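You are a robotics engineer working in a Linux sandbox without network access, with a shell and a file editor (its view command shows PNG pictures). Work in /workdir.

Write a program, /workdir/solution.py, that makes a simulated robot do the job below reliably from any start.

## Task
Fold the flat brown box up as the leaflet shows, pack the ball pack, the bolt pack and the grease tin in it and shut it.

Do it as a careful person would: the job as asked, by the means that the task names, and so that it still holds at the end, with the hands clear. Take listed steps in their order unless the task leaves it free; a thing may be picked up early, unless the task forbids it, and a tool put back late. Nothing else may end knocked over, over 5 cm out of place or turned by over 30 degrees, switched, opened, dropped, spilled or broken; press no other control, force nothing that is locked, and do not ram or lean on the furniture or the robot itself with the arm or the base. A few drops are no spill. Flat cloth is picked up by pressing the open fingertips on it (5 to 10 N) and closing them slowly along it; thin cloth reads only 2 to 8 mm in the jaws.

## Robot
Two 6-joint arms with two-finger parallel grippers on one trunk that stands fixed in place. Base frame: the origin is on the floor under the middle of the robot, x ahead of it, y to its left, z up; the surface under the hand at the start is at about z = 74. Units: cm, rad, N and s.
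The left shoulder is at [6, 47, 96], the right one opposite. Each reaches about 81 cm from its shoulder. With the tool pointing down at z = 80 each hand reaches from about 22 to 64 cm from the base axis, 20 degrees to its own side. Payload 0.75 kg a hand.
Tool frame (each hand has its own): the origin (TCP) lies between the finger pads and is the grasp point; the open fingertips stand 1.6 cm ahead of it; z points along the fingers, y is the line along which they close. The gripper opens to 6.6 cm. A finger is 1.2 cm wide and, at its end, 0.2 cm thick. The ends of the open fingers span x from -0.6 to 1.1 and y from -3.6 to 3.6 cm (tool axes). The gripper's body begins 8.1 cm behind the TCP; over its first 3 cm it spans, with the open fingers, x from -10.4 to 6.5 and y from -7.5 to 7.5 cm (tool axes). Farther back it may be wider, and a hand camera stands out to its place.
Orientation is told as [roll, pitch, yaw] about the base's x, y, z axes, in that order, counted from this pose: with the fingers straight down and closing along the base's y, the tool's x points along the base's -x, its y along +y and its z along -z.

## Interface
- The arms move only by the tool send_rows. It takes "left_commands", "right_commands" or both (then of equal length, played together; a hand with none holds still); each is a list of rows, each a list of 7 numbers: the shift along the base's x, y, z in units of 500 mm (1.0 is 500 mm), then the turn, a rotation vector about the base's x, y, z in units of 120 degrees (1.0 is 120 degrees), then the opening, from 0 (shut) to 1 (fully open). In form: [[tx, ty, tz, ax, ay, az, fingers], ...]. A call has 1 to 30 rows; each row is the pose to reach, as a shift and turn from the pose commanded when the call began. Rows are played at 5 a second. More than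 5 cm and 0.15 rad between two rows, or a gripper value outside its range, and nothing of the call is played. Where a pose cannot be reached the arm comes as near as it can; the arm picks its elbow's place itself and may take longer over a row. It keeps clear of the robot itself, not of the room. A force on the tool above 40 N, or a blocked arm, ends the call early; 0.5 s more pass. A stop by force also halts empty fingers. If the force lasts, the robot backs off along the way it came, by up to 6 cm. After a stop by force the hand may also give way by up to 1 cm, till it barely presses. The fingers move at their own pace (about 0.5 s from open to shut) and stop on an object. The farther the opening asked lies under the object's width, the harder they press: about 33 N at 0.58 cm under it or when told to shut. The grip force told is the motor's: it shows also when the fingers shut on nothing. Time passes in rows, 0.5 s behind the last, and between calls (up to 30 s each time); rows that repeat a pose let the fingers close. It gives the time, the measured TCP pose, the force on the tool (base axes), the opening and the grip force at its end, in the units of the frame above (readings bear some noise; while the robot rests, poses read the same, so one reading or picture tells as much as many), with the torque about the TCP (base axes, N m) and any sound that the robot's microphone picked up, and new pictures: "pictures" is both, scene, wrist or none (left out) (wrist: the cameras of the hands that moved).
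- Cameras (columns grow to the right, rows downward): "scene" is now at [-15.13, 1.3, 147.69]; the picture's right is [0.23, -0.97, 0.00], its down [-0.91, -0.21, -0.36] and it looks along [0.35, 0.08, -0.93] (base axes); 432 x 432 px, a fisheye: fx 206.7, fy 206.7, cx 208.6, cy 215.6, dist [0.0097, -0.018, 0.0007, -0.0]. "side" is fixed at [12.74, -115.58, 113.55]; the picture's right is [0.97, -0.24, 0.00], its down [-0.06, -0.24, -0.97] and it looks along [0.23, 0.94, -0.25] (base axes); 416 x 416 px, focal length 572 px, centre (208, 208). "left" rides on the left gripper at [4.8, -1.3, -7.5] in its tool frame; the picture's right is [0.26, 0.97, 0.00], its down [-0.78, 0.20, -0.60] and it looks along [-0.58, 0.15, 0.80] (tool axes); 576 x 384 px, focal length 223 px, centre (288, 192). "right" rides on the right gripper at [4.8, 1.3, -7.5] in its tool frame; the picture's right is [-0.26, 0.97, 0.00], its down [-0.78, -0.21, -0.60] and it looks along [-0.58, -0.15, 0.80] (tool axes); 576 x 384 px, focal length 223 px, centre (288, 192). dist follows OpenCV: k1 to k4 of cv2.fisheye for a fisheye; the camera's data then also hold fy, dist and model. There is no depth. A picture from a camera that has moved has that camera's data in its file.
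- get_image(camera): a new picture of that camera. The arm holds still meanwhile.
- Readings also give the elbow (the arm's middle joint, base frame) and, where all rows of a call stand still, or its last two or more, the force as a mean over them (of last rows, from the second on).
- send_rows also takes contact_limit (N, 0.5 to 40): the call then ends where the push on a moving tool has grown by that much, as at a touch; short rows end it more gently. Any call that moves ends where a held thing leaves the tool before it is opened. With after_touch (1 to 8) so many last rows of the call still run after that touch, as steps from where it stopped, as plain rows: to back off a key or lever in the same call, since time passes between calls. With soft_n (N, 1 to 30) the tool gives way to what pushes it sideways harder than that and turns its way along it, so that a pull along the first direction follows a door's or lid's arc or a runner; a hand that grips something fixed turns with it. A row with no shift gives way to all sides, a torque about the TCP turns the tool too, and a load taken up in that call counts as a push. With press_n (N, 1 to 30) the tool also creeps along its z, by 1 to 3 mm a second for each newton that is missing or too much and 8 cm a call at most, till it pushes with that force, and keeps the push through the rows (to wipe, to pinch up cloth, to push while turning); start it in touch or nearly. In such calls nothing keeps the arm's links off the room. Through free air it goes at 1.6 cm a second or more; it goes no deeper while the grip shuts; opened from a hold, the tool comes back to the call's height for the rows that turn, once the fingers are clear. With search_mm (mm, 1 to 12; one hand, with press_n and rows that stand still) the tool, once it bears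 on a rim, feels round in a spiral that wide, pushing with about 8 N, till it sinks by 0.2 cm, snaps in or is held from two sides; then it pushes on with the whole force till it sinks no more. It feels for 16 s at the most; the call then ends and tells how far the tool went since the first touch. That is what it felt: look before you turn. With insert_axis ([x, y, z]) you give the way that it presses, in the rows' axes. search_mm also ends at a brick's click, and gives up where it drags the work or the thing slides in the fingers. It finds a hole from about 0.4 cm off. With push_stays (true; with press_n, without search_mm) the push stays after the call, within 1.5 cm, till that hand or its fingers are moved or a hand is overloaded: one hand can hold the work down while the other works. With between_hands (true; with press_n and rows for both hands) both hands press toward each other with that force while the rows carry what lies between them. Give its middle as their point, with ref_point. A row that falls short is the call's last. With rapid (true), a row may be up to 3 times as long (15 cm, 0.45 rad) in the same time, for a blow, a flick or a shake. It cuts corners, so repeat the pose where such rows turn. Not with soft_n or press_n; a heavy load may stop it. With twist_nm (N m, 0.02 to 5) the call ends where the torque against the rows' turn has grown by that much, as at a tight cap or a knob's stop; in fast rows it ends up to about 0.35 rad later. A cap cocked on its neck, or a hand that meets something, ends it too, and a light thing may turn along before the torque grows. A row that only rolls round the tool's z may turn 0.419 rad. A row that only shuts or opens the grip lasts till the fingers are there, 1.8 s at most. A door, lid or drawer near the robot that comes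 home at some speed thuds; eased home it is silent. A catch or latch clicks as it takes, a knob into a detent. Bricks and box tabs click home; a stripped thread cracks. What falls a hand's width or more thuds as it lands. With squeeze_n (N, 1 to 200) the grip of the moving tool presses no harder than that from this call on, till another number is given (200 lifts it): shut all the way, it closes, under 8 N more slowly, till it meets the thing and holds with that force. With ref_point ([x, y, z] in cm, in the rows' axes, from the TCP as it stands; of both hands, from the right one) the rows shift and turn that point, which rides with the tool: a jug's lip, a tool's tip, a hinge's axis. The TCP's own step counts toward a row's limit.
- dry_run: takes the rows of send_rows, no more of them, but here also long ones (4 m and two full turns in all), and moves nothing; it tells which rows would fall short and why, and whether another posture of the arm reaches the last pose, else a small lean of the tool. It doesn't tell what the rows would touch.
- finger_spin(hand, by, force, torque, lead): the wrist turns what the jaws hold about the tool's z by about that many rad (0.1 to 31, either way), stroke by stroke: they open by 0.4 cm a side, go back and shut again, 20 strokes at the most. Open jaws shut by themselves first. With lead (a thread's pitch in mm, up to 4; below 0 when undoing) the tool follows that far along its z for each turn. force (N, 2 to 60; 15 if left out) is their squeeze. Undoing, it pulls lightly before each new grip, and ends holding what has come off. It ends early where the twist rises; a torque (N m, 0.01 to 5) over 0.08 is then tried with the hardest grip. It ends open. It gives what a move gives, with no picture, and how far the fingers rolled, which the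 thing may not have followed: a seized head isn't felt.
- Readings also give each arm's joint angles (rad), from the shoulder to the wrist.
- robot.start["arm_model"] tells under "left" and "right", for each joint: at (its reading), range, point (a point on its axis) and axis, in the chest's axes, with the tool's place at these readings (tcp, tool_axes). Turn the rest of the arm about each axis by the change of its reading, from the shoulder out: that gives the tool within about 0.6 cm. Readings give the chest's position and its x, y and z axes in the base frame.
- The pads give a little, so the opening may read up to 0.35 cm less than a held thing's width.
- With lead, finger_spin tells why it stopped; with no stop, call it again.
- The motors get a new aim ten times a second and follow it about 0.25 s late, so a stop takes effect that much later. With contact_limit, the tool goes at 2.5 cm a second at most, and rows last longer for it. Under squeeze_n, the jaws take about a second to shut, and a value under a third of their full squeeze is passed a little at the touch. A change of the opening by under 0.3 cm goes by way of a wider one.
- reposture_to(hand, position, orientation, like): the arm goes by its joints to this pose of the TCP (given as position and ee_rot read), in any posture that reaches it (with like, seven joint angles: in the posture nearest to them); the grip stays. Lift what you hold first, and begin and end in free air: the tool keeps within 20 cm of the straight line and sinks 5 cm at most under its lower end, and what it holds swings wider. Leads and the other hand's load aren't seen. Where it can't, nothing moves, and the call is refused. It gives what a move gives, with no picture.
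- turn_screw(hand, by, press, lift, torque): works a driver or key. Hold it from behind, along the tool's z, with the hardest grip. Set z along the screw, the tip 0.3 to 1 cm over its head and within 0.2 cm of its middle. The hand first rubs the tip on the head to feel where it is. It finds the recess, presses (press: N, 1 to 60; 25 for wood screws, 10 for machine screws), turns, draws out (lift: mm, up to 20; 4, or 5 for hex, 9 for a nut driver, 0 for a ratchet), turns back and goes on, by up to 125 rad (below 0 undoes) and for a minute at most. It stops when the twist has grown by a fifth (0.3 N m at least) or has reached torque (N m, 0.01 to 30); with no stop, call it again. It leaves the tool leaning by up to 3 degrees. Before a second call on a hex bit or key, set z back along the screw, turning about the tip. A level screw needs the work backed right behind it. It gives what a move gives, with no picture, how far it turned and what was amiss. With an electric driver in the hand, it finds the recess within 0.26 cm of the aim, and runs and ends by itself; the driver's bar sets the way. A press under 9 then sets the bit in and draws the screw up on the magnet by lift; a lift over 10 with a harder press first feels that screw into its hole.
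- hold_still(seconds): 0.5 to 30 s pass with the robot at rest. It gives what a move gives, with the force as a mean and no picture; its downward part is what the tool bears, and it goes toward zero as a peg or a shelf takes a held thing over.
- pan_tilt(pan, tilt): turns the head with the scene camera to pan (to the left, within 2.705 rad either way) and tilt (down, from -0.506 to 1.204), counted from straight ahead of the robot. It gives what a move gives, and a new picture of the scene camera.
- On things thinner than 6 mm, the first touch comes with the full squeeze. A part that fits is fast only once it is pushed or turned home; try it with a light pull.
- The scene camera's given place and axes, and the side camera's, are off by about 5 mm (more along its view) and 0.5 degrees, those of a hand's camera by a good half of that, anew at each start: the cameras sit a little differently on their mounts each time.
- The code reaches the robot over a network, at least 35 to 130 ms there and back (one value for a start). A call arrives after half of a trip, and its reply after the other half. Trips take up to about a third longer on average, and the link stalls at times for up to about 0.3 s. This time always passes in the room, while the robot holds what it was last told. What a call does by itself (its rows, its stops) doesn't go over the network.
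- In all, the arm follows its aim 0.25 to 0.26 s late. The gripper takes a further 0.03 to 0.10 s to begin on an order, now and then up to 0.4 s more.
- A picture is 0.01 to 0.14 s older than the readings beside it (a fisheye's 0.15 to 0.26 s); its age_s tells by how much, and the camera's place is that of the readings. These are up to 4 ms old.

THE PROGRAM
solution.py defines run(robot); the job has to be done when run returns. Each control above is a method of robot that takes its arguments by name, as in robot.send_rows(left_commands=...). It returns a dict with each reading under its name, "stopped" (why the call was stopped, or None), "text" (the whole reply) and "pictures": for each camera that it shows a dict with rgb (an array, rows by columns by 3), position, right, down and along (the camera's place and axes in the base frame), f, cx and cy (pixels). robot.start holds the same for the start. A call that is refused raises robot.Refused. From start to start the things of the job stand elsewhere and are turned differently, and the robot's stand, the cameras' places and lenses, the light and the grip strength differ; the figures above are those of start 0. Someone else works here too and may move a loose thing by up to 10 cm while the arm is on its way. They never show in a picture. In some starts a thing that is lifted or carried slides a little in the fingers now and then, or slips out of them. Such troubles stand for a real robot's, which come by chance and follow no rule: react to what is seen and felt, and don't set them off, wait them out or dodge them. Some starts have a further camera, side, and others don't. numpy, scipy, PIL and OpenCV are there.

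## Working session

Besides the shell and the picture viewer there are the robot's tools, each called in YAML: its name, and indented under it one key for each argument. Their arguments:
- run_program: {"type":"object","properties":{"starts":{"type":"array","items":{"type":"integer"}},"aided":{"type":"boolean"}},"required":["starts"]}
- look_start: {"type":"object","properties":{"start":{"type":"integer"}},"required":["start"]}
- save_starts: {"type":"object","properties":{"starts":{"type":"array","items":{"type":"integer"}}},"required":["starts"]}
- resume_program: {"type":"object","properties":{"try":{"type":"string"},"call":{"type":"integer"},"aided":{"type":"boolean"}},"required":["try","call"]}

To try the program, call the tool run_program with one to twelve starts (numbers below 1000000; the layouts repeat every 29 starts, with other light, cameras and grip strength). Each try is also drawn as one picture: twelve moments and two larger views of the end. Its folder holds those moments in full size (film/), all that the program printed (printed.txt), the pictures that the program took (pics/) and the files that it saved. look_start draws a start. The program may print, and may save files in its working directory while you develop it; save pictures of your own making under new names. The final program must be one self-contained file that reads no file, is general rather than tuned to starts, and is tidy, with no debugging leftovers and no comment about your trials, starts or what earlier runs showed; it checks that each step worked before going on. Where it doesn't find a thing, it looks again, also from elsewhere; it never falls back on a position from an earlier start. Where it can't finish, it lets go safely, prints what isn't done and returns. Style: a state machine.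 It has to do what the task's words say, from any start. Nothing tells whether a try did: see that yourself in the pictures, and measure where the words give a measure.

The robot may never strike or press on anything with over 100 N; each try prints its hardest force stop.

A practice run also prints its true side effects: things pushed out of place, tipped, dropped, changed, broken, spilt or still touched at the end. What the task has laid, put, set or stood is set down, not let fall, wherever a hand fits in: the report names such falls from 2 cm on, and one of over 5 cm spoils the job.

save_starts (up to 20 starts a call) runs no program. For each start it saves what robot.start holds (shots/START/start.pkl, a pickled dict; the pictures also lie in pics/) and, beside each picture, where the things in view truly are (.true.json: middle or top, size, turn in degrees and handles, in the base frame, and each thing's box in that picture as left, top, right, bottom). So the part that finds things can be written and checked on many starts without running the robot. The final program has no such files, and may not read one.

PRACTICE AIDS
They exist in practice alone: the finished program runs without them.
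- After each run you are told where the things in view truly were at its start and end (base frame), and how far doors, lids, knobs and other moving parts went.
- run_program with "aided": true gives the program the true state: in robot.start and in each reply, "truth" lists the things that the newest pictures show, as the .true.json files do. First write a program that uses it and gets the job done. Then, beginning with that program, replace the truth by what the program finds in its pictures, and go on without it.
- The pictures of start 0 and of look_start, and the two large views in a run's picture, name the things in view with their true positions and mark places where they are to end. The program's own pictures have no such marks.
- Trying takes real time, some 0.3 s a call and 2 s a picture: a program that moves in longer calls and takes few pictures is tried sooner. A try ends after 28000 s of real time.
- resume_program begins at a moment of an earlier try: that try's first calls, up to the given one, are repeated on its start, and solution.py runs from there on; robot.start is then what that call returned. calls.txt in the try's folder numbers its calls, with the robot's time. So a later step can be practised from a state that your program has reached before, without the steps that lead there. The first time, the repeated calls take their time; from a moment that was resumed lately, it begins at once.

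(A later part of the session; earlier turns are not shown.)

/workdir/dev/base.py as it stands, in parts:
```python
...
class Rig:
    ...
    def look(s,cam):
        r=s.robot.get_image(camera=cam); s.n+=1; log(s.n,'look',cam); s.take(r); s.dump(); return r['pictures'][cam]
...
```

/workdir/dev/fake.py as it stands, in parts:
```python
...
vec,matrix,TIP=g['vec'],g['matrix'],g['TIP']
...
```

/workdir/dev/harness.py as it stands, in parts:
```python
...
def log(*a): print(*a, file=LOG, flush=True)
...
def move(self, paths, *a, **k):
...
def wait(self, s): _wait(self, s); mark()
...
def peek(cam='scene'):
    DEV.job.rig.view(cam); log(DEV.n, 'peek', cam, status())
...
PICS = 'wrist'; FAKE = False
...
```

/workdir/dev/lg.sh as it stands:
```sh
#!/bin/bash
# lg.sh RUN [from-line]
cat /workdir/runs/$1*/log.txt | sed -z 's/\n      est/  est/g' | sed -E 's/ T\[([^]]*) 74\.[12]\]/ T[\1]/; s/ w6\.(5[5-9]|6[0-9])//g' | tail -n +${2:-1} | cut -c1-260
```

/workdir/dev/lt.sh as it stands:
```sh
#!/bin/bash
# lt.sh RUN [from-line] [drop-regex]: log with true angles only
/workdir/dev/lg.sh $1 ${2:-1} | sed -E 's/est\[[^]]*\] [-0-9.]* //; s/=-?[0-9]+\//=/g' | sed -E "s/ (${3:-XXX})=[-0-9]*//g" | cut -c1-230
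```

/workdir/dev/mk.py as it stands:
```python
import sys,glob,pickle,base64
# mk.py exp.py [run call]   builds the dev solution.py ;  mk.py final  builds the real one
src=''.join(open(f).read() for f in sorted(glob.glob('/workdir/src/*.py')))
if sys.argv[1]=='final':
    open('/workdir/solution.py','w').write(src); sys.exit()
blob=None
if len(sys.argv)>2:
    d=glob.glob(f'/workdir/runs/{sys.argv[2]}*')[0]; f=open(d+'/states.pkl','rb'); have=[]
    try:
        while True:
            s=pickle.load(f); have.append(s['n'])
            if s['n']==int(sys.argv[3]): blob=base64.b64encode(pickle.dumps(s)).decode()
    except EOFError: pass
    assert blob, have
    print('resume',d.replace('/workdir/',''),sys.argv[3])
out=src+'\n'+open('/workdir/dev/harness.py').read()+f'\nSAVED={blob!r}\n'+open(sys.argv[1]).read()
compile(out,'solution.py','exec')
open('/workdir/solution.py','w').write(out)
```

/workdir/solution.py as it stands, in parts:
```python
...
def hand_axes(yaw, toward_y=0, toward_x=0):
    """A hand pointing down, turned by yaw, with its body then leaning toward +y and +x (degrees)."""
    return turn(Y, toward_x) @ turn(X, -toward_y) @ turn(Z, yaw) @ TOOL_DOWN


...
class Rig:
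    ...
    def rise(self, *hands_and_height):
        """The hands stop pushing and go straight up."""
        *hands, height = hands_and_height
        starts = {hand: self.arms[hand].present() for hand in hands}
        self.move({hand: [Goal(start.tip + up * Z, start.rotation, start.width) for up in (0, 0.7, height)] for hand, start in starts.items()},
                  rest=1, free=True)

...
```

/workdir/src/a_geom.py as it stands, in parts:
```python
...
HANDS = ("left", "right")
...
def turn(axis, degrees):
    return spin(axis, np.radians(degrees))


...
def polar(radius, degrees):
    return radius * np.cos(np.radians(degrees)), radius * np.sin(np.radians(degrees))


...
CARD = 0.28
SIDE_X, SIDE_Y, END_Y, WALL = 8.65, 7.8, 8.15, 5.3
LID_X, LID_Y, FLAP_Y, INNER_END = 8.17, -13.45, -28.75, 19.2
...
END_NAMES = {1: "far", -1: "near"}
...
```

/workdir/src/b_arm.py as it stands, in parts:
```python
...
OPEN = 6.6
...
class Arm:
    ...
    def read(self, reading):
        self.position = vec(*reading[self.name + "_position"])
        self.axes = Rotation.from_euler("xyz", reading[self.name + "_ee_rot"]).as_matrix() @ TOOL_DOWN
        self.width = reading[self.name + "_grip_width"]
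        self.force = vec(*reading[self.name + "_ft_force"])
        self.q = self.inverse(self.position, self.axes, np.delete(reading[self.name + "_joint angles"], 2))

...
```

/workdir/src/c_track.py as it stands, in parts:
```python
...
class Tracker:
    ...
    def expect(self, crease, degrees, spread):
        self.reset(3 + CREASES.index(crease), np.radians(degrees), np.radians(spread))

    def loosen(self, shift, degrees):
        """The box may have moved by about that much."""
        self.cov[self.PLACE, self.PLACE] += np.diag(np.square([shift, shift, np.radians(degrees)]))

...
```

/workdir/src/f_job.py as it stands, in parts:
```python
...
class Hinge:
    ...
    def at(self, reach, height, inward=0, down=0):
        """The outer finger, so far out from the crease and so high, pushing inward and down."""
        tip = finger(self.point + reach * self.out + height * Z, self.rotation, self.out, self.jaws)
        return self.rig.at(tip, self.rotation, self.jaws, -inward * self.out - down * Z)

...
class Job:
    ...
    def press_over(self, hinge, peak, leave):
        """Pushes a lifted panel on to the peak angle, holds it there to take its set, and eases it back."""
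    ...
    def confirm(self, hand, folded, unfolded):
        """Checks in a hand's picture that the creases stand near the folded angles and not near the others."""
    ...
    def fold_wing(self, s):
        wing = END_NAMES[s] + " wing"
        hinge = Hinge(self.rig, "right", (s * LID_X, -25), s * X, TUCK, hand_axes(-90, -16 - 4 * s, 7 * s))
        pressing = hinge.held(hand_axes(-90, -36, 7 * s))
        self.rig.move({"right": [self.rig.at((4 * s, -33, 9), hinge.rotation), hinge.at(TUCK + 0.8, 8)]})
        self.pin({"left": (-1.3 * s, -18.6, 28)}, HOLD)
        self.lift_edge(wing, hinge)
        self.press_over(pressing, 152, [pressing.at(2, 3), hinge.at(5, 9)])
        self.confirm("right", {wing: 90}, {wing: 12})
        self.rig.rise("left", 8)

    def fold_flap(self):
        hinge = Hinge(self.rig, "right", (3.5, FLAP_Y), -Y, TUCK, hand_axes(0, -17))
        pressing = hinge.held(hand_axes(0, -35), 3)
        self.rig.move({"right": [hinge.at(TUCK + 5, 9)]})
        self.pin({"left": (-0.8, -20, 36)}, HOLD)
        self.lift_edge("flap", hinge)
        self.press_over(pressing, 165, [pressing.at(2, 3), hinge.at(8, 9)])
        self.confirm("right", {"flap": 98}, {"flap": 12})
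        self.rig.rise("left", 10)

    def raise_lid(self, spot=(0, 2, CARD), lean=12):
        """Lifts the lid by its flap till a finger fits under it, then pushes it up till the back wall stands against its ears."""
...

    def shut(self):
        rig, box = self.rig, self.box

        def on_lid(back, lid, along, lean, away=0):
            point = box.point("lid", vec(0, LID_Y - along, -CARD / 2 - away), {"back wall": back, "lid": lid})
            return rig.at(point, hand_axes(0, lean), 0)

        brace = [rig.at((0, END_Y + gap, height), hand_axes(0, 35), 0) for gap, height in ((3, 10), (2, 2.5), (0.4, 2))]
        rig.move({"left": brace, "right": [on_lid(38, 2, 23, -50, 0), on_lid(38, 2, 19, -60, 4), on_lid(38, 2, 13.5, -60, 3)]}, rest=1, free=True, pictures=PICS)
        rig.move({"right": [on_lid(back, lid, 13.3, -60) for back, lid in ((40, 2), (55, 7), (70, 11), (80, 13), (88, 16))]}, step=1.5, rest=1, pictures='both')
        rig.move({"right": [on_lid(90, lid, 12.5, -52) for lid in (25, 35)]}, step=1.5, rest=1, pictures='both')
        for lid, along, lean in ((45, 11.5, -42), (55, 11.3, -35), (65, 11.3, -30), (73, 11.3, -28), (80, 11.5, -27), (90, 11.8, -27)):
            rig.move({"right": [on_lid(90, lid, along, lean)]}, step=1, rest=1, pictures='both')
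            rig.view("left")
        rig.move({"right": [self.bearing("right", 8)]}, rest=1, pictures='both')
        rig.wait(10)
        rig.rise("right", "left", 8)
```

View /workdir/runs/037_start2/film.png

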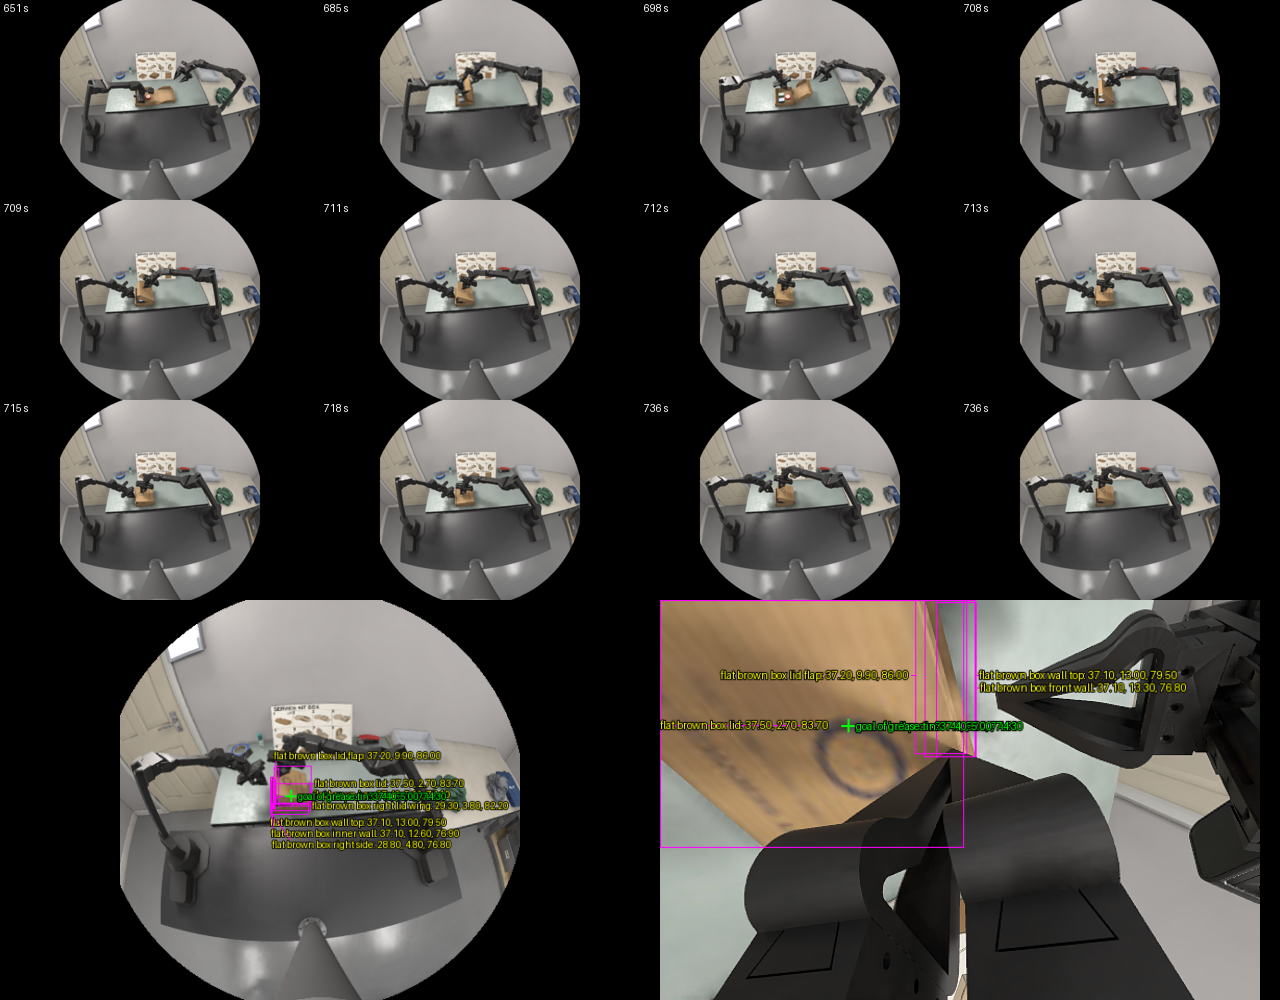

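```bash
cd /workdir
cat src/c_track.py src/e_items.py
```

```text
# ---------------------------------------------------------------- seeing the box

class Camera:
    """A picture with its camera's place."""

    def __init__(self, picture):
        self.picture = picture
        self.eye = vec(*picture["position"])
        self.axes = np.column_stack([picture[key] for key in ("right", "down", "along")])
        self.f = picture["f"]

    def move(self, pivot, rotation, shift):
        self.eye, self.axes = pivot + rotation @ (self.eye - pivot) + shift, rotation @ self.axes

    def project(self, points):
        """Pixel columns and rows, counted from the middle of the first pixel."""
        local, p = (points - self.eye) @ self.axes, self.picture
        if p.get("model") == "fisheye":
            radius = np.maximum(np.hypot(local[..., 0], local[..., 1]), 1e-9)
            angle = np.arctan2(radius, local[..., 2])
            scale = angle * np.polyval([*p["dist"][::-1], 1], angle ** 2) / radius
        else:
            scale = 1 / np.maximum(local[..., 2], 0.05)
        return local[..., :2] * scale[..., None] * (p["f"], p.get("fy", p["f"])) + (p["cx"] - 0.5, p["cy"] - 0.5)

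    def plan_view(self, xs, ys, height):
        """The picture as it would look from above on a level plane; rows go with x, columns with y."""
        points = np.stack(np.broadcast_arrays(xs[:, None], ys[None], height), -1)
        pixels = self.project(points).astype(np.float32)
        return cv2.remap(self.picture["rgb"], pixels[..., 0], pixels[..., 1], cv2.INTER_LINEAR)


def brownness(rgb):
    rgb = rgb.astype(np.float32) + 10
    return np.log(rgb[..., 0] / rgb[..., 2])


class View:
    """A picture's feature maps, with the state of the arms when it was taken."""

    def __init__(self, name, picture, arms):
        self.name, self.picture = name, picture
        smooth = cv2.GaussianBlur(picture["rgb"].astype(np.float32), (0, 0), 0.6)
        self.brown, self.light = brownness(smooth), np.log(smooth.mean(2) + 10)
        self.covered = np.zeros(self.brown.shape, np.uint8)
        self.blockers = np.vstack([arm.spheres() for hand, arm in arms.items() if hand != name])
        if name in arms:
            arm = self.arm = arms[name]
            self.q, self.width = arm.q, arm.width
            self.cover_fingers()

    def cover_fingers(self):
        camera = Camera(self.picture)
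        point, rotation = self.arm.forward(self.q)[:2]
        for s in (-1, 1):
            corners = vec(*[(x, s * (self.width / 2 + y), z) for x, y, z in FINGER])
            hull = cv2.convexHull(np.clip(camera.project(point + corners @ rotation.T), -3000, 3000).astype(np.int32))
            cv2.fillConvexPoly(self.covered, hull, 1)
        self.covered = cv2.dilate(self.covered, np.ones((15, 15), np.uint8))

    def shows(self, camera, points):
        """Which points lie in the picture with no arm before them."""
        distance = np.linalg.norm(points - camera.eye, axis=1, keepdims=True)
        balls = self.blockers[:, :3] - camera.eye
        ahead = (points - camera.eye) / distance @ balls.T
        along = np.clip(ahead, 0, distance)
        clear = ((balls ** 2).sum(1) - 2 * along * ahead + along ** 2 > self.blockers[:, 3] ** 2).all(1)
        pixels = camera.project(points)
        return clear & ((pixels > 2) & (pixels < vec(*self.brown.shape[::-1]) - 3)).all(1)

    def profiles(self, image, pixels, normals, offsets, order=1, outside=np.nan):
        at = pixels[:, None] + offsets[None, :, None] * normals[:, None]
        return map_coordinates(image, [at[..., 1], at[..., 0]], order=order, cval=outside)

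    def steps(self, image, pixels, normals, reach):
        """How much the image falls across each normal, at offsets within the reach; NaN where it is covered."""
        offsets = np.arange(-reach - 1.5, reach + 1.6, 0.5)
        values = self.profiles(image, pixels, normals, offsets)
        values[self.profiles(self.covered, pixels, normals, offsets, 0, 1) > 0] = np.nan
        return values[:, :-6] - values[:, 6:], offsets[3:-3]


FINGER = [(x, y, z) for z, xs, ys in ((1.55, (-0.15, 0.9), (0, 0.15)), (-3.0, (-2.2, 2.2), (0.3, 2.35)),
                                      (-4.7, (-2.9, 2.9), (0.4, 2.7))) for x in xs for y in ys]
FINGER_EDGES = [((0.88, 0, 1.55), (-0.12, 0, 1.55)), ((-0.12, 0, 1.55), (-0.72, 0.1, 0.05)),
                ((0.88, 0.1, 1.55), (1.18, 0.83, 0.05))]


def peaks(strength, offsets):
    """The place and height of each profile's highest peak."""
    strength = np.nan_to_num(strength)
    best, height = strength.argmax(1), strength.max(1)
    near = np.abs(np.arange(len(offsets)) - best[:, None]) < 5
    weight = np.clip(strength - 0.5 * height[:, None], 0, None) * near
    inside = (best > 0) & (best < len(offsets) - 1)
    return (weight * offsets).sum(1) / np.maximum(weight.sum(1), 1e-9), height * inside


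class Tracker:
    """Kalman filter over the box's place and creases and the errors of the arms and cameras."""

    PLACE, ANGLES, SCENE, JITTER = slice(0, 3), slice(3, 17), slice(17, 23), slice(47, 53)
    JOINTS = {"left": slice(23, 29), "right": slice(35, 41)}
    STRETCH = {"left": slice(29, 32), "right": slice(41, 44)}
    MOUNT = {"left": slice(32, 35), "right": slice(44, 47)}

    def __init__(self, arms):
        self.arms = arms
        self.x = np.zeros(53)
        self.x[0] = 40
        self.half_brown = {}  # for each camera, the shade between card and table
        arm = [0.02, 0.015, 0.015, 0.05, 0.04, 0.04] + [0.15, 0.15, 0.4] + [0.3] * 3
        self.cov = np.diag(np.square([2, 2, 0.1] + [0.002] * 14 + [0.5] * 3 + [0.01] * 3 + 2 * arm + [0.1] * 6))

    @property
    def origin(self):
        return vec(self.x[0], self.x[1], TABLE)

    @property
    def axes(self):
        return spin(Z, self.x[2])

    def angle(self, crease):
        return np.degrees(self.x[3 + CREASES.index(crease)])

    def poses(self, supposed=()):
        """The panels' poses, with some creases supposed to stand at other angles."""
        angles = [np.radians(supposed[name]) if name in supposed else angle for name, angle in zip(CREASES, self.x[self.ANGLES])]
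        return panel_poses(self.x[self.PLACE], angles)

    def point(self, panel, flat, supposed=()):
        """Where a point of the flat blank is, in the box's frame."""
        rotations, shifts = self.poses(supposed)
        return (rotations[NAMES.index(panel)] @ flat + shifts[NAMES.index(panel)] - self.origin) @ self.axes

    def reset(self, index, value, spread):
        self.x[index] = value
        self.cov[index, :] = self.cov[:, index] = 0
        self.cov[index, index] = spread ** 2

    def expect(self, crease, degrees, spread):
        self.reset(3 + CREASES.index(crease), np.radians(degrees), np.radians(spread))

    def loosen(self, shift, degrees):
        """The box may have moved by about that much."""
        self.cov[self.PLACE, self.PLACE] += np.diag(np.square([shift, shift, np.radians(degrees)]))

    def camera(self, view):
        """The view's camera at its true place, and the twist (about the origin) that each state gives it."""
        camera, x = Camera(view.picture), self.x
        twists = np.zeros((len(x), 6))

        def free(part, pivot):
            camera.move(pivot, matrix(x[part][3:]), x[part][:3])
            twists[part] = np.block([[np.eye(3), np.zeros((3, 3))], [np.cross(pivot, np.eye(3)), np.eye(3)]])

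        if view.name == "scene":
            free(self.SCENE, camera.eye)
            return camera, twists
        hand = view.name
        read, read_axes = view.arm.forward(view.q)[:2]
        true, axes, jacobian, joints = view.arm.forward(view.q + x[self.JOINTS[hand]])
        camera.move(read, axes @ read_axes.T, true - read + axes @ (x[self.STRETCH[hand]] + x[self.MOUNT[hand]]))
        twists[self.JOINTS[hand]] = np.c_[np.cross(joints, jacobian[3:].T), jacobian[3:].T]
        twists[self.STRETCH[hand], :3] = twists[self.MOUNT[hand], :3] = axes.T
        free(self.JITTER, true)
        return camera, twists

    def edges(self, view, camera, poses):
        """The card's edges that the camera can see: points, panels, pixels, outward normals, and whether card lies behind."""
        rotations, shifts = poses[0][EDGE_PANELS], poses[1][EDGE_PANELS]
        points = np.einsum("nij,nj->ni", rotations, EDGE_POINTS) + shifts
        outward, face = np.einsum("nij,nj->ni", rotations, EDGE_NORMALS), rotations[:, :, 2]
        distance = np.linalg.norm(points - camera.eye, axis=1, keepdims=True)
        sight = (points - camera.eye) / distance
        across = unit(np.cross(np.cross(face, outward), sight))
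        across *= np.sign((across * outward).sum(1, keepdims=True))
        seen = np.abs((face * sight).sum(1)) > 0.12
        seen &= first_card(poses, camera.eye, points - 0.05 * outward) > 1 - 0.5 / distance[:, 0]
        points = points + face * np.sign((across * face).sum(1, keepdims=True)) * CARD / 2
        beyond = first_card(poses, camera.eye, points + across * np.maximum(3 * distance / camera.f, 0.3))
        seen &= beyond > 1 + 1.0 / distance[:, 0]
        seen &= view.shows(camera, points)
        pixels = camera.project(points)
        tangent = camera.project(points + 0.05 * np.cross(face, outward)) - pixels
        normals = unit(tangent[:, ::-1] * (1, -1))
        normals *= np.sign((normals * (camera.project(points + 0.05 * across) - pixels)).sum(1, keepdims=True))
        return points[seen], EDGE_PANELS[seen], pixels[seen], normals[seen], np.isfinite(beyond[seen])

    def sensitivity(self, camera, twists, poses, points, panels, normals):
        """Pixels that each edge point moves along its normal, per unit of each state."""
        pixels = camera.project(points)
        slope = np.stack([((camera.project(points + 0.01 * e) - pixels) * normals).sum(1) / 0.01 for e in np.eye(3)], 1)
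        twists = -twists
        twists[0, :3], twists[1, :3], twists[2] = X, Y, np.r_[np.cross(self.origin, Z), Z]
        for k, name in enumerate(CREASES, 1):
            axis, point = poses[0][k] @ PANELS[name][2], poses[0][k] @ vec(*PANELS[name][1], 0) + poses[1][k]
            twists[2 + k] = np.r_[np.cross(point, axis), axis]
        rates = np.c_[slope, np.cross(points, slope)] @ twists.T
        rates[:, self.ANGLES] *= CARRIES[panels]
        return rates, np.linalg.norm(slope, axis=1)

    def update(self, view):
        """Fits the model to the card's outline. Returns the share of the expected outline that was found, and its count."""
        for k, spread in zip(range(47, 53), [0.1] * 3 + [0.005] * 3):
            self.reset(k, 0, spread)
        prior, precision = self.x.copy(), np.linalg.inv(self.cov)
        cov, share, count = self.cov, 0.0, 0
        for shrink in (1, 0.7, 0.45, 0.3, 0.18, 0.1, 0, 0):
            (camera, twists), poses = self.camera(view), self.poses()
            points, panels, pixels, normals, on_card = self.edges(view, camera, poses)
            points, panels, pixels, normals = (a[~on_card] for a in (points, panels, pixels, normals))
            if len(points) < 10:
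                break
            rates, scale = self.sensitivity(camera, twists, poses, points, panels, normals)
            reach = np.clip(3 * shrink * np.sqrt(((rates @ self.cov) * rates).sum(1)), 2 + 0.2 * scale, 45)
            steps, offsets = view.steps(view.brown, pixels, normals, np.ceil(reach.max()))
            shown = np.isfinite(steps[:, len(offsets) // 2])
            miss, height = peaks(steps * np.clip(1.5 - np.abs(offsets) / reach[:, None], 0, 1), offsets)
            found = shown & (height > 0.12)
            noise = np.hypot(0.5, 0.12 * scale)
            tolerance = np.maximum(noise, reach / 4)
            state = self.x
            for _ in range(5):
                residual = miss - rates @ (state - self.x)
                weight = found / (1 + (residual / tolerance) ** 2) ** 2 / (2 * np.hypot(noise, shrink * reach / 4)) ** 2
                cov = np.linalg.inv(precision + rates.T @ (weight[:, None] * rates))
                state = prior + cov @ rates.T @ (weight * (miss + rates @ (self.x - prior)))
            self.x = state
            count = int((found & (np.abs(residual) < 2 * noise)).sum())
            share = count / max(shown.sum(), 1)
        if share < 0.5 or count < 20:
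            self.x = prior
        else:
            self.cov = (cov + cov.T) / 2
            self.half_brown[view.name] = np.median(view.profiles(view.brown, pixels + miss[:, None] * normals, normals, np.zeros(1))[found])
        for hand, arm in self.arms.items():
            arm.offsets, arm.stretch = self.x[self.JOINTS[hand]].copy(), self.x[self.STRETCH[hand]].copy()
        return share, count

    def favours(self, view, first, second):
        """Of the places where two sets of crease angles would look different, the share that looks like the first."""
        camera, guesses = self.camera(view)[0], [self.poses(first), self.poses(second)]
        panels = FACE_PANELS[CARRIES[FACE_PANELS][:, [CREASES.index(name) for name in {**first, **second}]].any(1)]
        points = np.vstack([np.einsum("nij,nj->ni", rotations[panels], FACE_POINTS[np.isin(FACE_PANELS, panels)]) + shifts[panels]
                            for rotations, shifts in guesses])
        points = points[view.shows(camera, points)]
        columns, rows = np.round(camera.project(points)).astype(int).T
        card = [np.isfinite(first_card(poses, camera.eye, points)) for poses in guesses]
        telling = (card[0] != card[1]) & (view.covered[rows, columns] == 0)
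        agrees = (view.brown[rows, columns] > self.half_brown[view.name]) == card[0]
        return (agrees[telling].sum() + 3) / (telling.sum() + 6)

    def find_mount(self, view):
        """Finds how a hand's camera sits on its mount from where the open fingertips show."""
        point, rotation = view.arm.forward(view.q)[:2]
        ends = vec(*[[(x, s * (view.width / 2 + y), z) for x, y, z in edge] for s in (-1, 1) for edge in FINGER_EDGES])
        parts = np.linspace(0.2, 0.8, 7)[:, None, None]
        points = (ends[:, 0] + parts * (ends[:, 1] - ends[:, 0])).reshape(-1, 3)
        tangents = np.tile(ends[:, 1] - ends[:, 0], (len(parts), 1))
        middles = np.c_[np.full(len(points), 0.3), np.sign(points[:, 1]) * (view.width / 2 + 0.4), np.zeros(len(points))]
        camera, shift = Camera(view.picture), np.zeros(3)

        def pixels(local):
            return camera.project(point + (local - shift) @ rotation.T)

        for reach in (14, 8, 4, 3):
            at = pixels(points)
            normals = unit((pixels(points + 0.05 * tangents) - at)[:, ::-1] * (1, -1))
            normals *= np.sign((normals * (at - pixels(middles))).sum(1, keepdims=True))
            offsets = np.arange(-reach - 1, reach + 1.1, 0.5)
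            values = np.exp(view.profiles(view.light, at, normals, offsets))
            miss, height = peaks(values[:, 4:] - values[:, :-4], offsets[2:-2])
            rates = np.stack([((pixels(points - 0.01 * e) - at) * normals).sum(1) / 0.01 for e in np.eye(3)], 1)
            step = np.zeros(3)
            for _ in range(5):
                weight = (height > 15) / (1 + ((miss - rates @ step) / (reach / 3)) ** 2)
                step = np.linalg.solve(rates.T @ (weight[:, None] * rates) + 10 * np.eye(3), rates.T @ (weight * miss) - 10 * shift)
            shift = shift + step
        if np.mean((height > 15) & (np.abs(miss) < 1.5)) < 0.6:
            return False
        for k, value in enumerate(shift):
            self.reset(self.MOUNT[view.name].start + k, value, 0.05)
        return True

    def search(self, view, turns):
        """Searches the table for the box's shape, turned by these angles. Returns how well it matches, from 0 to 1."""
        cell, span = 0.5, 36
        camera = self.camera(view)[0]
        xs, ys = np.arange(25 - span, 60 + span, cell), np.arange(-35 - span, 20 + span, cell)
        plan = camera.plan_view(xs, ys, TABLE + CARD)
        brown = brownness(plan)
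        table = (xs[:, None] > 25) & (xs[:, None] < 65) & (np.abs(ys + 10) < 40) & (plan.max(2) > 70)
        low, high = np.percentile(brown[table], (25, 94))
        evidence = np.clip((brown - (low + high) / 2) / (high - low + 1e-6) * 4, -1, 1) * (plan.max(2) > 70) * (xs[:, None] > 23)
        best = (-1, None)
        for yaw in self.x[2] + np.radians(turns):
            shape = np.zeros((int(2 * span / cell) + 1,) * 2, np.float32)
            for rotation, shift, outline in zip(*panel_poses((*self.x[:2], yaw), self.x[self.ANGLES]), OUTLINES):
                rays = outline @ rotation.T + shift - camera.eye
                shadow = camera.eye + rays * (TABLE + CARD / 2 - camera.eye[2]) / rays[:, 2:]
                cv2.fillConvexPoly(shape, np.round(((shadow - self.origin)[:, 1::-1] + span) / cell).astype(np.int32), 1)
            shape = 2 * shape - cv2.dilate(shape, np.ones((9, 9), np.uint8))
            _, score, _, (column, row) = cv2.minMaxLoc(cv2.matchTemplate(evidence.astype(np.float32), shape, cv2.TM_CCORR))
            score /= np.abs(shape).sum()
            if score > best[0]:
                best = (score, (xs[row] + span, ys[column] + span, yaw))
        self.x[self.PLACE] = best[1]
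        self.loosen(1.0, 3)
        return best[0]


# ---------------------------------------------------------------- seeing the table and the things to pack

ITEM_HEIGHT, GRIP_HEIGHT = 2.0, 0.6


class Item:
    """A thing to pack: its top is a rim of one colour round a white label."""

    def __init__(self, name, tint, size, label, berth):
        self.name, self.tint, self.size, self.label, self.berth = name, tint, vec(*size), vec(*label), vec(*berth, CARD)
        self.round = size[0] == size[1]
        self.centre, self.yaw = None, 0.0

    def template(self, cell, yaw):
        """Weights that reward colour on the rim and punish it on the label and round the thing."""
        steps = np.arange(-int(5 / cell), int(5 / cell) + 1) * cell
        local = np.stack(np.meshgrid(steps, steps, indexing="ij"), -1) @ turn(Z, yaw)[:2, :2]

        def beyond(size):
            return np.linalg.norm(local, axis=-1) - size[0] / 2 if self.round else (np.abs(local) - size / 2).max(-1)

        label, body = beyond(self.label), beyond(self.size)
        parts = ((label > 0) & (body < 0), 1), ((label < 0) & (label > -1), -1), ((body > 1.0) & (body < 2.0), -0.9)
        return sum(weight * part / part.sum() for part, weight in parts).astype(np.float32)

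    def find(self, camera, middle, span, floor=0.0):
        """Searches a square of the table, or of the box's floor. Returns whether the thing shows there."""
        cell = 0.15 if span > 10 else 0.1
        xs, ys = (middle[k] + np.arange(-span - 5, span + 5, cell) for k in (0, 1))
        plan = camera.plan_view(xs, ys, TABLE + floor + ITEM_HEIGHT).astype(np.float32)
        logs = np.log(plan + 25)
        table = (plan.max(2) > 70) & (brownness(plan) < 0.3)
        if table.any():
            logs -= np.median(logs[table], 0)
        colour = np.clip(self.tint(*np.moveaxis(logs, 2, 0)), 0, None) * (plan.max(2) > 35)
        evidence = np.tanh(colour / 0.25).astype(np.float32)
        best = enough = 0.19
        for yaw in [0] if self.round else np.arange(-90, 90, 4):
            template = self.template(cell, yaw)
            _, score, _, (column, row) = cv2.minMaxLoc(cv2.matchTemplate(evidence, template, cv2.TM_CCORR))
            if score > best:
                best, self.yaw = score, float(yaw)
                self.centre = vec(xs[row + len(template) // 2], ys[column + len(template) // 2], TABLE + floor)
        return best > enough


def things_to_pack():
    return [Item("ball pack", lambda r, g, b: np.minimum(b - g, (b - r) / 2), (5.4, 3.8), (4.65, 3.1), (-3.0, 2.7)),
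            Item("bolt pack", lambda r, g, b: g - np.maximum(r, b), (5.6, 3.4), (4.85, 2.75), (3.1, 2.7)),
            Item("grease tin", lambda r, g, b: (r - g - 1.5 * np.abs(g - b)) / 2, (5.4, 5.4), (3.8, 3.8), (0, -3.5))]


class Table:
    """The table's near and left edges, and where it is bare, from a picture of the scene."""

    CELL = 0.4

    def __init__(self, camera):
        self.xs, self.ys = np.arange(14, 70, self.CELL), np.arange(-2, 56, self.CELL)
        plan = cv2.GaussianBlur(camera.plan_view(self.xs, self.ys, TABLE).astype(np.float32), (0, 0), 0.8)
        plan /= np.median(plan[(self.xs > 33) & (self.xs < 58)][:, (self.ys > 18) & (self.ys < 32)])
        along_x, along_y = (np.abs(np.roll(plan, 2, k) - np.roll(plan, -2, k)).max(2) for k in (0, 1))
        self.left = self.first_edge(self.ys, np.percentile(along_y[(self.xs > 33) & (self.xs < 58)], 40, 0), self.ys > 25)
        stretch = (self.ys > self.left - 24) & (self.ys < self.left - 2)
        self.near = self.first_edge(self.xs[::-1], np.percentile(along_x[:, stretch], 40, 1)[::-1], self.xs[::-1] < 38)
        self.room = cv2.distanceTransform((np.hypot(along_x, along_y) < 0.25).astype(np.uint8), cv2.DIST_L2, 5) * self.CELL

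    @staticmethod
    def first_edge(places, steps, allowed):
        for k in np.flatnonzero(allowed[:-4]):
            if steps[k] > 0.07 and steps[k] == steps[k:k + 4].max():
                return places[k]
        raise Trouble("an edge of the table doesn't show")

    def bare_spots(self, radius):
        """Points of the table that have nothing within that radius."""
        x, y = np.meshgrid(self.xs, self.ys, indexing="ij")
        bare = (self.room > radius) & (x > self.near + radius) & (y < self.left - radius)
        return np.c_[x[bare], y[bare], np.full(bare.sum(), TABLE)]
```

```bash
cd /workdir && ls v | head -40; dev/lt.sh 034 1 'FS|NS|FFE|NFE|WT|IW|FBE|NBE' | grep -n -A34 '== wing -1' | cut -c1-200
```

```text
id_left.npy
id_right.npy
l2.png
o.png
r0.png
r001.png
r002.png
r003.png
r005.png
r006.png
r007.png
r009.png
scenes.png
71:== wing -1
72-258 t=467 |r [-10.07 -24.90 8.47] d[-0.09 0.10 -0.04] e0.3 F[-3 -4 -1]
73-259 t=468 |l [1.58 -18.02 1.49] d[0.28 0.58 -0.53] e0.9 F[-7 7 2]
74-260 see left 1.00/58 T[40.3 10.3] -1 FW=90 FW=94
75-261 t=470 |l [1.68 -18.59 0.46] d[0.38 0.01 -0.06] e1.1 F[-1 -0 21]
76-262 t=473 |r [-9.90 -24.97 1.65] d[-0.13 0.03 -0.06] e0.3 F[-3 -2 1]
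77-263 see right 0.97/39 T[40.3 10.3] -1 FW=90 FW=94
78-264 t=475 |r [-9.20 -24.89 0.58] d[-0.02 0.11 0.07] e0.7 F[-19 -5 8] |l [1.83 -18.56 0.45] d[0.33 0.02 -0.07] e1.1 F[2 7 21] w6.44
79-265 t=480 |r [-8.00 -25.24 2.64] d[0.44 -0.24 -0.26] e0.8 F[-13 -2 -4]
80-held 0.5 T[39.7 10.6] 2 FW=90 FW=94 NW=27
81-267 t=481 |r [-9.73 -24.91 4.11] d[0.24 0.09 0.10] e0.6 F[3 4 -4] |l [2.23 -18.35 0.44] d[0.73 0.23 -0.08] e1.5 F[5 -5 22] w6.54
82-268 t=483 |r [-9.75 -24.98 1.67] d[0.03 0.02 -0.04] e0.2 F[-3 -2 3]
83-269 see right 0.68/25 T[39.7 10.6] 2 FW=90 FW=94 NW=8
84-270 t=485 |r [-8.89 -25.07 0.59] d[0.28 -0.07 0.09] e0.3 F[-12 -2 9] |l [1.79 -18.30 0.44] d[0.70 0.23 -0.08] e1.4 F[3 3 21] w6.44
85-271 t=490 |r [-8.29 -25.01 2.29] d[0.15 -0.01 -0.01] e1.1 F[-11 -2 -4]
86-held 0.5714285714285714 T[39.6 10.6] 2 FW=90 FW=94 NW=30
87-273 t=491 |r [-7.45 -24.98 3.39] d[-0.28 0.02 -0.05] e0.7 F[-8 -2 -4] |l [1.86 -18.28 0.46] d[0.78 0.25 -0.06] e1.4 F[0 -0 21] w6.52
88-274 t=494 |r [-2.12 -24.98 2.50] d[0.06 0.02 0.07] e0.4 F[-5 -1 7] |l [1.86 -18.29 0.46] d[0.78 0.24 -0.06] e1.4 F[1 1 21] w6.54  T[39.6 10.6] 2 FW=90 FW=94 N
89-275 t=495 |r [-2.07 -24.98 2.44] d[0.11 0.02 0.01] e0.4 F[-5 -0 5]
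90-276 t=497 |r [-2.05 -24.98 2.41] d[0.12 0.02 -0.02] e0.3 F[-5 0 6]
91-277 t=498 |r [-2.04 -25.00 2.37] d[0.13 -0.00 -0.06] e0.3 F[-5 -1 6]
92-278 t=500 |r [-2.03 -25.00 2.35] d[0.15 -0.00 -0.08] e0.3 F[-6 1 6]
93-279 t=502 |r [-2.02 -25.00 2.34] d[0.16 -0.00 -0.09] e0.3 F[-5 1 5]
94-280 t=503 |r [-2.01 -25.00 2.33] d[0.17 -0.00 -0.10] e0.3 F[-4 1 4]
95-281 t=505 |r [-2.01 -25.00 2.33] d[0.17 -0.00 -0.10] e0.3 F[-4 1 4]
96-282 t=507 |r [-2.01 -25.00 2.32] d[0.17 -0.00 -0.11] e0.3 F[-4 1 4]
97-short [2.8 1.4 0.8 0.1 -0.3 -0.6 -0.8 -0.8] 8.07624278135327
98-283 t=510 |r [-9.79 -25.02 9.62] d[0.10 -0.02 0.11] e0.3 F[1 -1 -3]
99-favours 0.9705882352941176
100-284 see right 1.00/34 T[39.6 10.6] 2 FW=90 FW=94 NW=91
101-285 t=513 |l [1.30 -18.94 8.73] d[0.51 -0.08 0.21] e0.3 F[0 -1 -2]
102-== flap
103-286 t=516 |r [3.38 -34.82 9.90] d[-0.12 0.05 -0.06] e0.4 F[-6 -2 0]
104-287 t=518 |l [-0.90 -19.96 2.05] d[-0.10 0.04 -0.04] e0.3 F[-5 6 2]
105-288 see left 1.00/35 T[39.6 10.6] 2 FW=90 FW=94 NW=91
```

```bash
cd /workdir && python3 - <<'E'
p='src/f_job.py'; s=open(p).read()
i=s.index("    def shut(self):")
s=s[:i]+'''    def on_lid(self, back, lid, along, lean, away=0, down=0):
        """The right hand's near fingertip on the outside of the lid, so far along it."""
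        point = self.box.point("lid", vec(4.2, LID_Y - along, -CARD / 2 - away), {"back wall": back, "lid": lid})
        return self.rig.at(point + OPEN / 2 * X, hand_axes(-90, lean), OPEN, -down * Z)

    def tuck_wings(self):
        """Tips the lid over the box and takes it down while both hands hold its wings in."""
        rig, box = self.rig, self.box

        def on_wing(s, lid, fold):
            wing = END_NAMES[s] + " wing"
            return box.point(wing, vec(s * (LID_X + 2.9), LID_Y - 9.5, -CARD / 2), {"back wall": 90, "lid": lid, wing: fold})

        def spanning(lid, fold):
            tilt = turn(vec(0, *polar(1, 90 - lid)), np.degrees(np.arcsin((polar(2.9, fold)[1] + 0.1) / OPEN)))
            return rig.at(on_wing(1, lid, fold) - OPEN / 2 * tilt @ X, tilt @ hand_axes(-90, -58))

        def poking(lid, fold, away=0):
            return rig.at(on_wing(-1, lid, fold) + vec(-0.15 - away, 0, away), hand_axes(-90, 10, -40), 0)

        rig.move({"right": [self.on_lid(38, 2, 23, -50), self.on_lid(38, 2, 19, -58, 4), self.on_lid(38, 2, 13.5, -58, 3)],
                  "left": [poking(28, 40, 9)]}, rest=1, free=True, pictures=PICS)
        rig.move({"right": [self.on_lid(back, lid, along, -58) for back, lid, along in
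                            ((40, 2, 13.3), (55, 7, 13.3), (70, 11, 13), (80, 13, 12), (88, 16, 11), (90, 28, 9.5))],
                  "left": [poking(28, 40, away) for away in (9, 8, 7, 5, 3, 2)]}, step=1.5, rest=1, free=True)
        box.expect("back wall", 90, 1)
        box.expect("lid", 28, 3)
        box.loosen(0.3, 1)
        for hand in HANDS:
            rig.look(hand)
        rig.move({"right": [spanning(28, fold) for fold in (45, 60, 80, 100)], "left": [poking(28, fold) for fold in (40, 60, 80, 100)]}, step=0.8, rest=1, pictures='both')
        rig.move({"right": [spanning(lid, 100) for lid in (36, 44, 53)], "left": [poking(lid, 100) for lid in (36, 44, 53)]}, step=0.8, rest=1, pictures='both')
        rig.move({"right": [spanning(54, 55), self.on_lid(90, 58, 10, -45)], "left": [poking(54, 60, 1), poking(54, 60, 5)]}, step=1.5, rest=1, pictures='both')
        box.expect("lid", 58, 3)
        for wing in ("far wing", "near wing"):
            box.expect(wing, 87, 2)

    def shut(self):
        """Takes the lid down while the left hand holds its flap in, and presses it home."""
        rig, box = self.rig, self.box

        def on_flap(lid, fold, depth, away=0):
            point = box.point("flap", vec(0, FLAP_Y - depth, -CARD / 2), {"back wall": 90, "lid": lid, "flap": fold})
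            return rig.at(point + vec(0, 0.35 + away, 0.5 * away), hand_axes(-90, 50), 0)

        rig.move({"left": [rig.at((-13, 13, 15), hand_axes(-90, 35, -20), 0), on_flap(62, 75, 3, 4), on_flap(62, 75, 3, 1)]}, rest=1, free=True, pictures='both')
        stages = ((62, 80, 3), (64, 104, 3), (72, 104, 2.8), (78, 104, 1.9))
        rig.move({"left": [on_flap(*stage) for stage in stages], "right": [self.on_lid(90, stage[0], 10, -40) for stage in stages]}, step=0.8, rest=1, pictures='both')
        rig.move({"left": [on_flap(78, 90, 1.5, 3)] + [rig.at((0, END_Y + gap, 2.5), hand_axes(-90, 40), 0) for gap in (3, 0.6)]}, step=1.5, rest=1, pictures='both')
        rig.move({"right": [self.on_lid(90, 90, 10, -35, 0, down) for down in (0, 3, 6)]}, step=0.8, rest=1, pictures='both')
        rig.wait(10)
        rig.move({"right": [self.on_lid(90, 90, 10, -35, away) for away in (0, 1.5)]}, step=0.8, rest=1, pictures='both')
        rig.rise("right", "left", 10)
'''
s=s.replace('self.press_over(pressing, 152, [pressing.at(2, 3), hinge.at(5, 9)])\n        self.confirm("right", {wing: 90}, {wing: 12})','self.press_over(pressing, 100, [pressing.at(4, 3), hinge.at(6, 9)])\n        self.confirm("right", {wing: 60}, {wing: 8})')
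s=s.replace('self.press_over(pressing, 165, [pressing.at(2, 3), hinge.at(8, 9)])\n        self.confirm("right", {"flap": 98}, {"flap": 12})','self.press_over(pressing, 142, [pressing.at(2, 3), hinge.at(8, 9)])\n        self.confirm("right", {"flap": 85}, {"flap": 12})')
open(p,'w').write(s)
E
cat dev/e16.py; cat dev/fake.py | head -120
```

```text
def experiment(j):
    g=j.rig
    j.lock_tabs()
    log('== tray'); j.box.loosen(0.6,2); g.look('left'); j.slide_tray(j.work_place(LID_X+TUCK,11))
    for s in (1,-1): log('== wing',s); j.fold_wing(s)
    log('== flap'); j.fold_flap()
    log('== tray'); j.slide_tray(vec(37.5,5,TABLE))
    log('== lid'); j.raise_lid()
    log('== pack')
    for i in j.items[::-1]: j.pack(i)
# runs solution.py against an ideal kinematic robot (no vision, no checks): code slips, reach, joint limits, clearances
import pickle,sys,os,numpy as np,tempfile,json,glob
from scipy.spatial import cKDTree
from scipy.spatial.transform import Rotation
N=sys.argv[1] if len(sys.argv)>1 else '2'
S=pickle.load(open(f'/workdir/shots/{N}/start.pkl','rb'))
T={x['name']:x for x in json.load(open(glob.glob(f'/workdir/shots/{N}/pics/*scene.true.json')[0]))['things']}
src=open('/workdir/solution.py').read(); os.chdir(tempfile.mkdtemp()); g={'__name__':'solution'}; exec(compile(src,'solution.py','exec'),g)
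vec,matrix,TIP=g['vec'],g['matrix'],g['TIP']
def grid(x,y,h,d=0.9):
    G=np.meshgrid(*[np.linspace(a,b,max(2,int((b-a)/d)+1)) for a,b in (x,y,h)]); return np.stack([G[0].ravel(),G[1].ravel(),1.55-G[2].ravel()],1)
BODY=np.vstack([grid((-2.5,2.5),(-7.6,7.6),(8.7,11.2)),grid((4,6.2),(-2.5,2.5),(8.6,10.8)),grid((-11.5,-3),(-2.3,2.3),(11.5,15.5)),grid((-3,3),(-3,3),(11,24))])
def cloud(w):
    P=[BODY]
    for h in np.arange(0,8.7,0.8):
        t=min(h/6.2,1)
        for s in (-1,1): P.append(grid((-0.15-2.7*t,0.9+1.95*t),sorted((s*(w/2+0.4*t),s*(w/2+0.2+2.5*t))),(h,h)))
    return np.vstack(P)
LO=np.array([-3.05,-1.81,0.25,-3.05,-1.83,-3.05]); HI=np.array([3.05,1.22,3.1,3.05,2.2,3.05])
class R:
    class Refused(Exception): pass
    start=S; t=0
    def __init__(s):
        s.A={h:g['Arm'](h,S) for h in g['HANDS']}; s.P={h:[a.command.tip,a.command.rotation,a.q,6.6] for h,a in s.A.items()}; s.saved()
    def saved(s):
        if g['SAVED']:
            import base64
            for h,d in pickle.loads(base64.b64decode(g['SAVED']))['arms'].items(): s.P[h]=[d['command'][1]['tip'],d['command'][1]['rotation'],d['q'],6.6]
    def __getattr__(s,n):
        def f(**k):
            O={h:list(p) for h,p in s.P.items()}; warn={}; rows=[k.get(h+'_commands') for h in O]; cnt=max(len(r or []) for r in rows)
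            s.t+=cnt*0.2+0.6+k.get('seconds',0)
            for i in range(cnt):
                for h,r in zip(O,rows):
                    if not r: continue
                    a=np.vstack([np.zeros(7),r]); assert len(r)<=30 and np.linalg.norm(np.diff(a[:,:3],axis=0),axis=1).max()<0.1
                    p=O[h][0]+50*np.array(r[i][:3]); Rm=matrix(np.radians(120)*np.array(r[i][3:6]))@O[h][1]; q=s.A[h].inverse(p,Rm,s.P[h][2]); s.P[h]=[p,Rm,q,r[i][6]*6.6]
                    reach=np.linalg.norm(p-20*Rm[:,2]-vec(6,47*s.A[h].side,96))
                    if reach>58.5: warn[h+' reach']=max(warn.get(h+' reach',0),round(reach,1))
                    if (q<LO+0.1).any() or (q>HI-0.1).any(): warn[h+' joints']=np.round(np.degrees(q))
                    if abs(q[4])<0.4: warn[h+' q5']=min(warn.get(h+' q5',99),round(abs(np.degrees(q[4]))))
                if i%2==0 or i==cnt-1:
                    C={h:p[0]+cloud(p[3])@p[1].T for h,p in s.P.items()}
                    gap=cKDTree(C['left']).query(C['right'])[0].min()
                    if gap<2.5: warn['gap']=min(warn.get('gap',9),round(gap,1))
                    for h,P in C.items():
                        pl=np.min(np.hypot(np.maximum(P[:,0]-18,0),np.maximum(P[:,2]-83.3,0))); low=P[:len(BODY),2].min()-74
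                        if pl<1.5: warn[h+' plate']=min(warn.get(h+' plate',9),round(pl,1))
                        B=g['DEV'].job.box; Rr,Sh=B.poses(); pts=np.vstack([np.einsum('nij,nj->ni',Rr[k],p)+Sh[k] for p,k in((g['FACE_POINTS'],g['FACE_PANELS']),(g['EDGE_POINTS'],g['EDGE_PANELS']))])
                        d,ix=cKDTree(pts).query(P[:len(BODY)])
                        if d.min()<1.5: warn[h+' box '+g['NAMES'][np.r_[g['FACE_PANELS'],g['EDGE_PANELS']][ix[d.argmin()]]]]=round(d.min(),1)
                        if low<2.8: warn[h+' low']=min(warn.get(h+' low',9),round(low,1))
            if warn: g['log']('WARN',g['DEV'].n+1,*[f'{k}={v}' for k,v in warn.items()])
            r=dict(S); r['text']=''; r['stopped']=None; r['clock']=s.t
            for h,(p,Rm,q,w) in s.P.items():
                r[h+'_position']=p; r[h+'_ee_rot']=Rotation.from_matrix(Rm@g['TOOL_DOWN']).as_euler('xyz'); r[h+'_joint angles']=np.insert(q,2,0)
                r[h+'_grip_width']=w if w>0.1 else HELD[0]
            return r
        return f
g['Arm'].give=lambda s,q,p:(np.zeros(6),np.zeros(6))
HELD=[0.28]; g['Arm'].learn=lambda s:None; g['require']=lambda c,o:None
g['Tracker'].update=lambda s,v:(1,100); g['Tracker'].favours=lambda s,*a:1; g['Tracker'].find_mount=lambda s,v:True
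_s=g['Tracker'].search
def search(s,v,t): return _s(s,v,t) if len(t)>60 else 1
g['Tracker'].search=search
def find(s,*a,**k):
    if s.centre is None: s.centre=vec(*T[s.name]['centre'][:2],74); s.yaw=T[s.name]['yaw']
    HELD[0]=s.size[int(not g['DEV'].job.grip_for(s)[2])]; return True
g['Item'].find=find
_aim=g['Arm'].aim
def aim(s,goal): s.lag=np.zeros(6); return _aim(s,goal)
g['Arm'].aim=aim
g['FAKE']=True; g['Hinge'].angle=lambda s:180
g['run'](R()); t=open('log.txt').read(); i=t.find('Traceback')
print(t if len(sys.argv)>2 else '\n'.join(l for l in t.split('\n') if l.startswith(('WARN','==','END'))))
if i>=0: print(t[i:])
```

```bash
cd /workdir && sed -e 's/vec(37.5,5,TABLE)/vec(37.5,4,TABLE)/' dev/e16.py > dev/e18.py && cat >> dev/e18.py <<'E'
    log('== tuck'); j.tuck_wings(); log('== shut'); j.shut(); g.wait(10); peek('scene')
E
python3 dev/mk.py dev/e18.py 029_start2 192 && python3 dev/fake.py 2 2>&1 | tail -40
```

```text
resume runs/029_start2 192
WARN 193 left box inner wall=0.7
WARN 194 left box inner wall=0.7
WARN 195 left box inner wall=0.7
WARN 196 left box inner wall=0.5
== tray
== wing 1
== wing -1
WARN 240 left box far back ear=1.4
WARN 241 left box far back ear=1.4 right q5=23
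WARN 243 right q5=21 left box far back ear=1.4
WARN 244 right q5=21 left box far back ear=1.4
WARN 246 left box far back ear=1.4
WARN 247 left box far back ear=1.4 right q5=23
WARN 249 right q5=21 left box far back ear=1.4
WARN 250 right q5=21 left box far back ear=1.4
WARN 252 left box far back ear=1.4
WARN 253 right q5=19 left box far back ear=1.4
WARN 254 left box far back ear=1.4
WARN 255 left box far back ear=1.4
WARN 256 left box far back ear=1.4
WARN 257 left box far back ear=1.4
WARN 258 left box far back ear=1.4
WARN 259 left box far back ear=1.4
WARN 260 left box far back ear=1.4
WARN 261 left box far back ear=1.4 right q5=18
WARN 263 left box far back ear=1.4
== flap
WARN 279 gap=1.9
== tray
== lid
== pack
== tuck
WARN 339 right box flap=0.1 right box far wing=0.1 right box lid=0.1
WARN 343 left plate=1.3
== shut
WARN 345 left q5=9
END 353 t=334 est[37.5 4.0] 0.0 T[38.0 0.0 74.1] 3 FS=90/90 NS=90/89 FFE=90/90 NFE=90/89 FBE=85/86 NBE=85/85 FW=90/87 WT=90/82 IW=90/45 BW=90/0 lid=58/-0 FW=87/0 NW=87/0 flap=85/0
```

```bash
cd /workdir && python3 - <<'E'
p='src/f_job.py'; s=open(p).read()
s=s.replace('''[rig.at((-13, 13, 15), hand_axes(-90, 35, -20), 0), on_flap(62, 75, 3, 4)''','''[rig.at((-15, 12, 14), hand_axes(-90, 5, -5), 0), rig.at((-5, 15, 14), hand_axes(-90, 20, 5), 0), on_flap(62, 75, 3, 4)''')
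s=s.replace("vec(-0.15 - away, 0, away), hand_axes(-90, 10, -40)","vec(-0.15 - 0.7 * away, 0, away), hand_axes(-90, 10, -36)")
open(p,'w').write(s)
E
python3 dev/mk.py dev/e18.py 029_start2 192 && python3 dev/fake.py 2 2>&1 | tail -8
```

```text
resume runs/029_start2 192
WARN 279 gap=1.9
== tray
== lid
== pack
== tuck
WARN 339 right box flap=0.1 right box far wing=0.1 right box lid=0.1
== shut
END 353 t=335 est[37.5 4.0] 0.0 T[38.0 0.0 74.1] 3 FS=90/90 NS=90/89 FFE=90/90 NFE=90/89 FBE=85/86 NBE=85/85 FW=90/87 WT=90/82 IW=90/45 BW=90/0 lid=58/-0 FW=87/0 NW=87/0 flap=85/0
```

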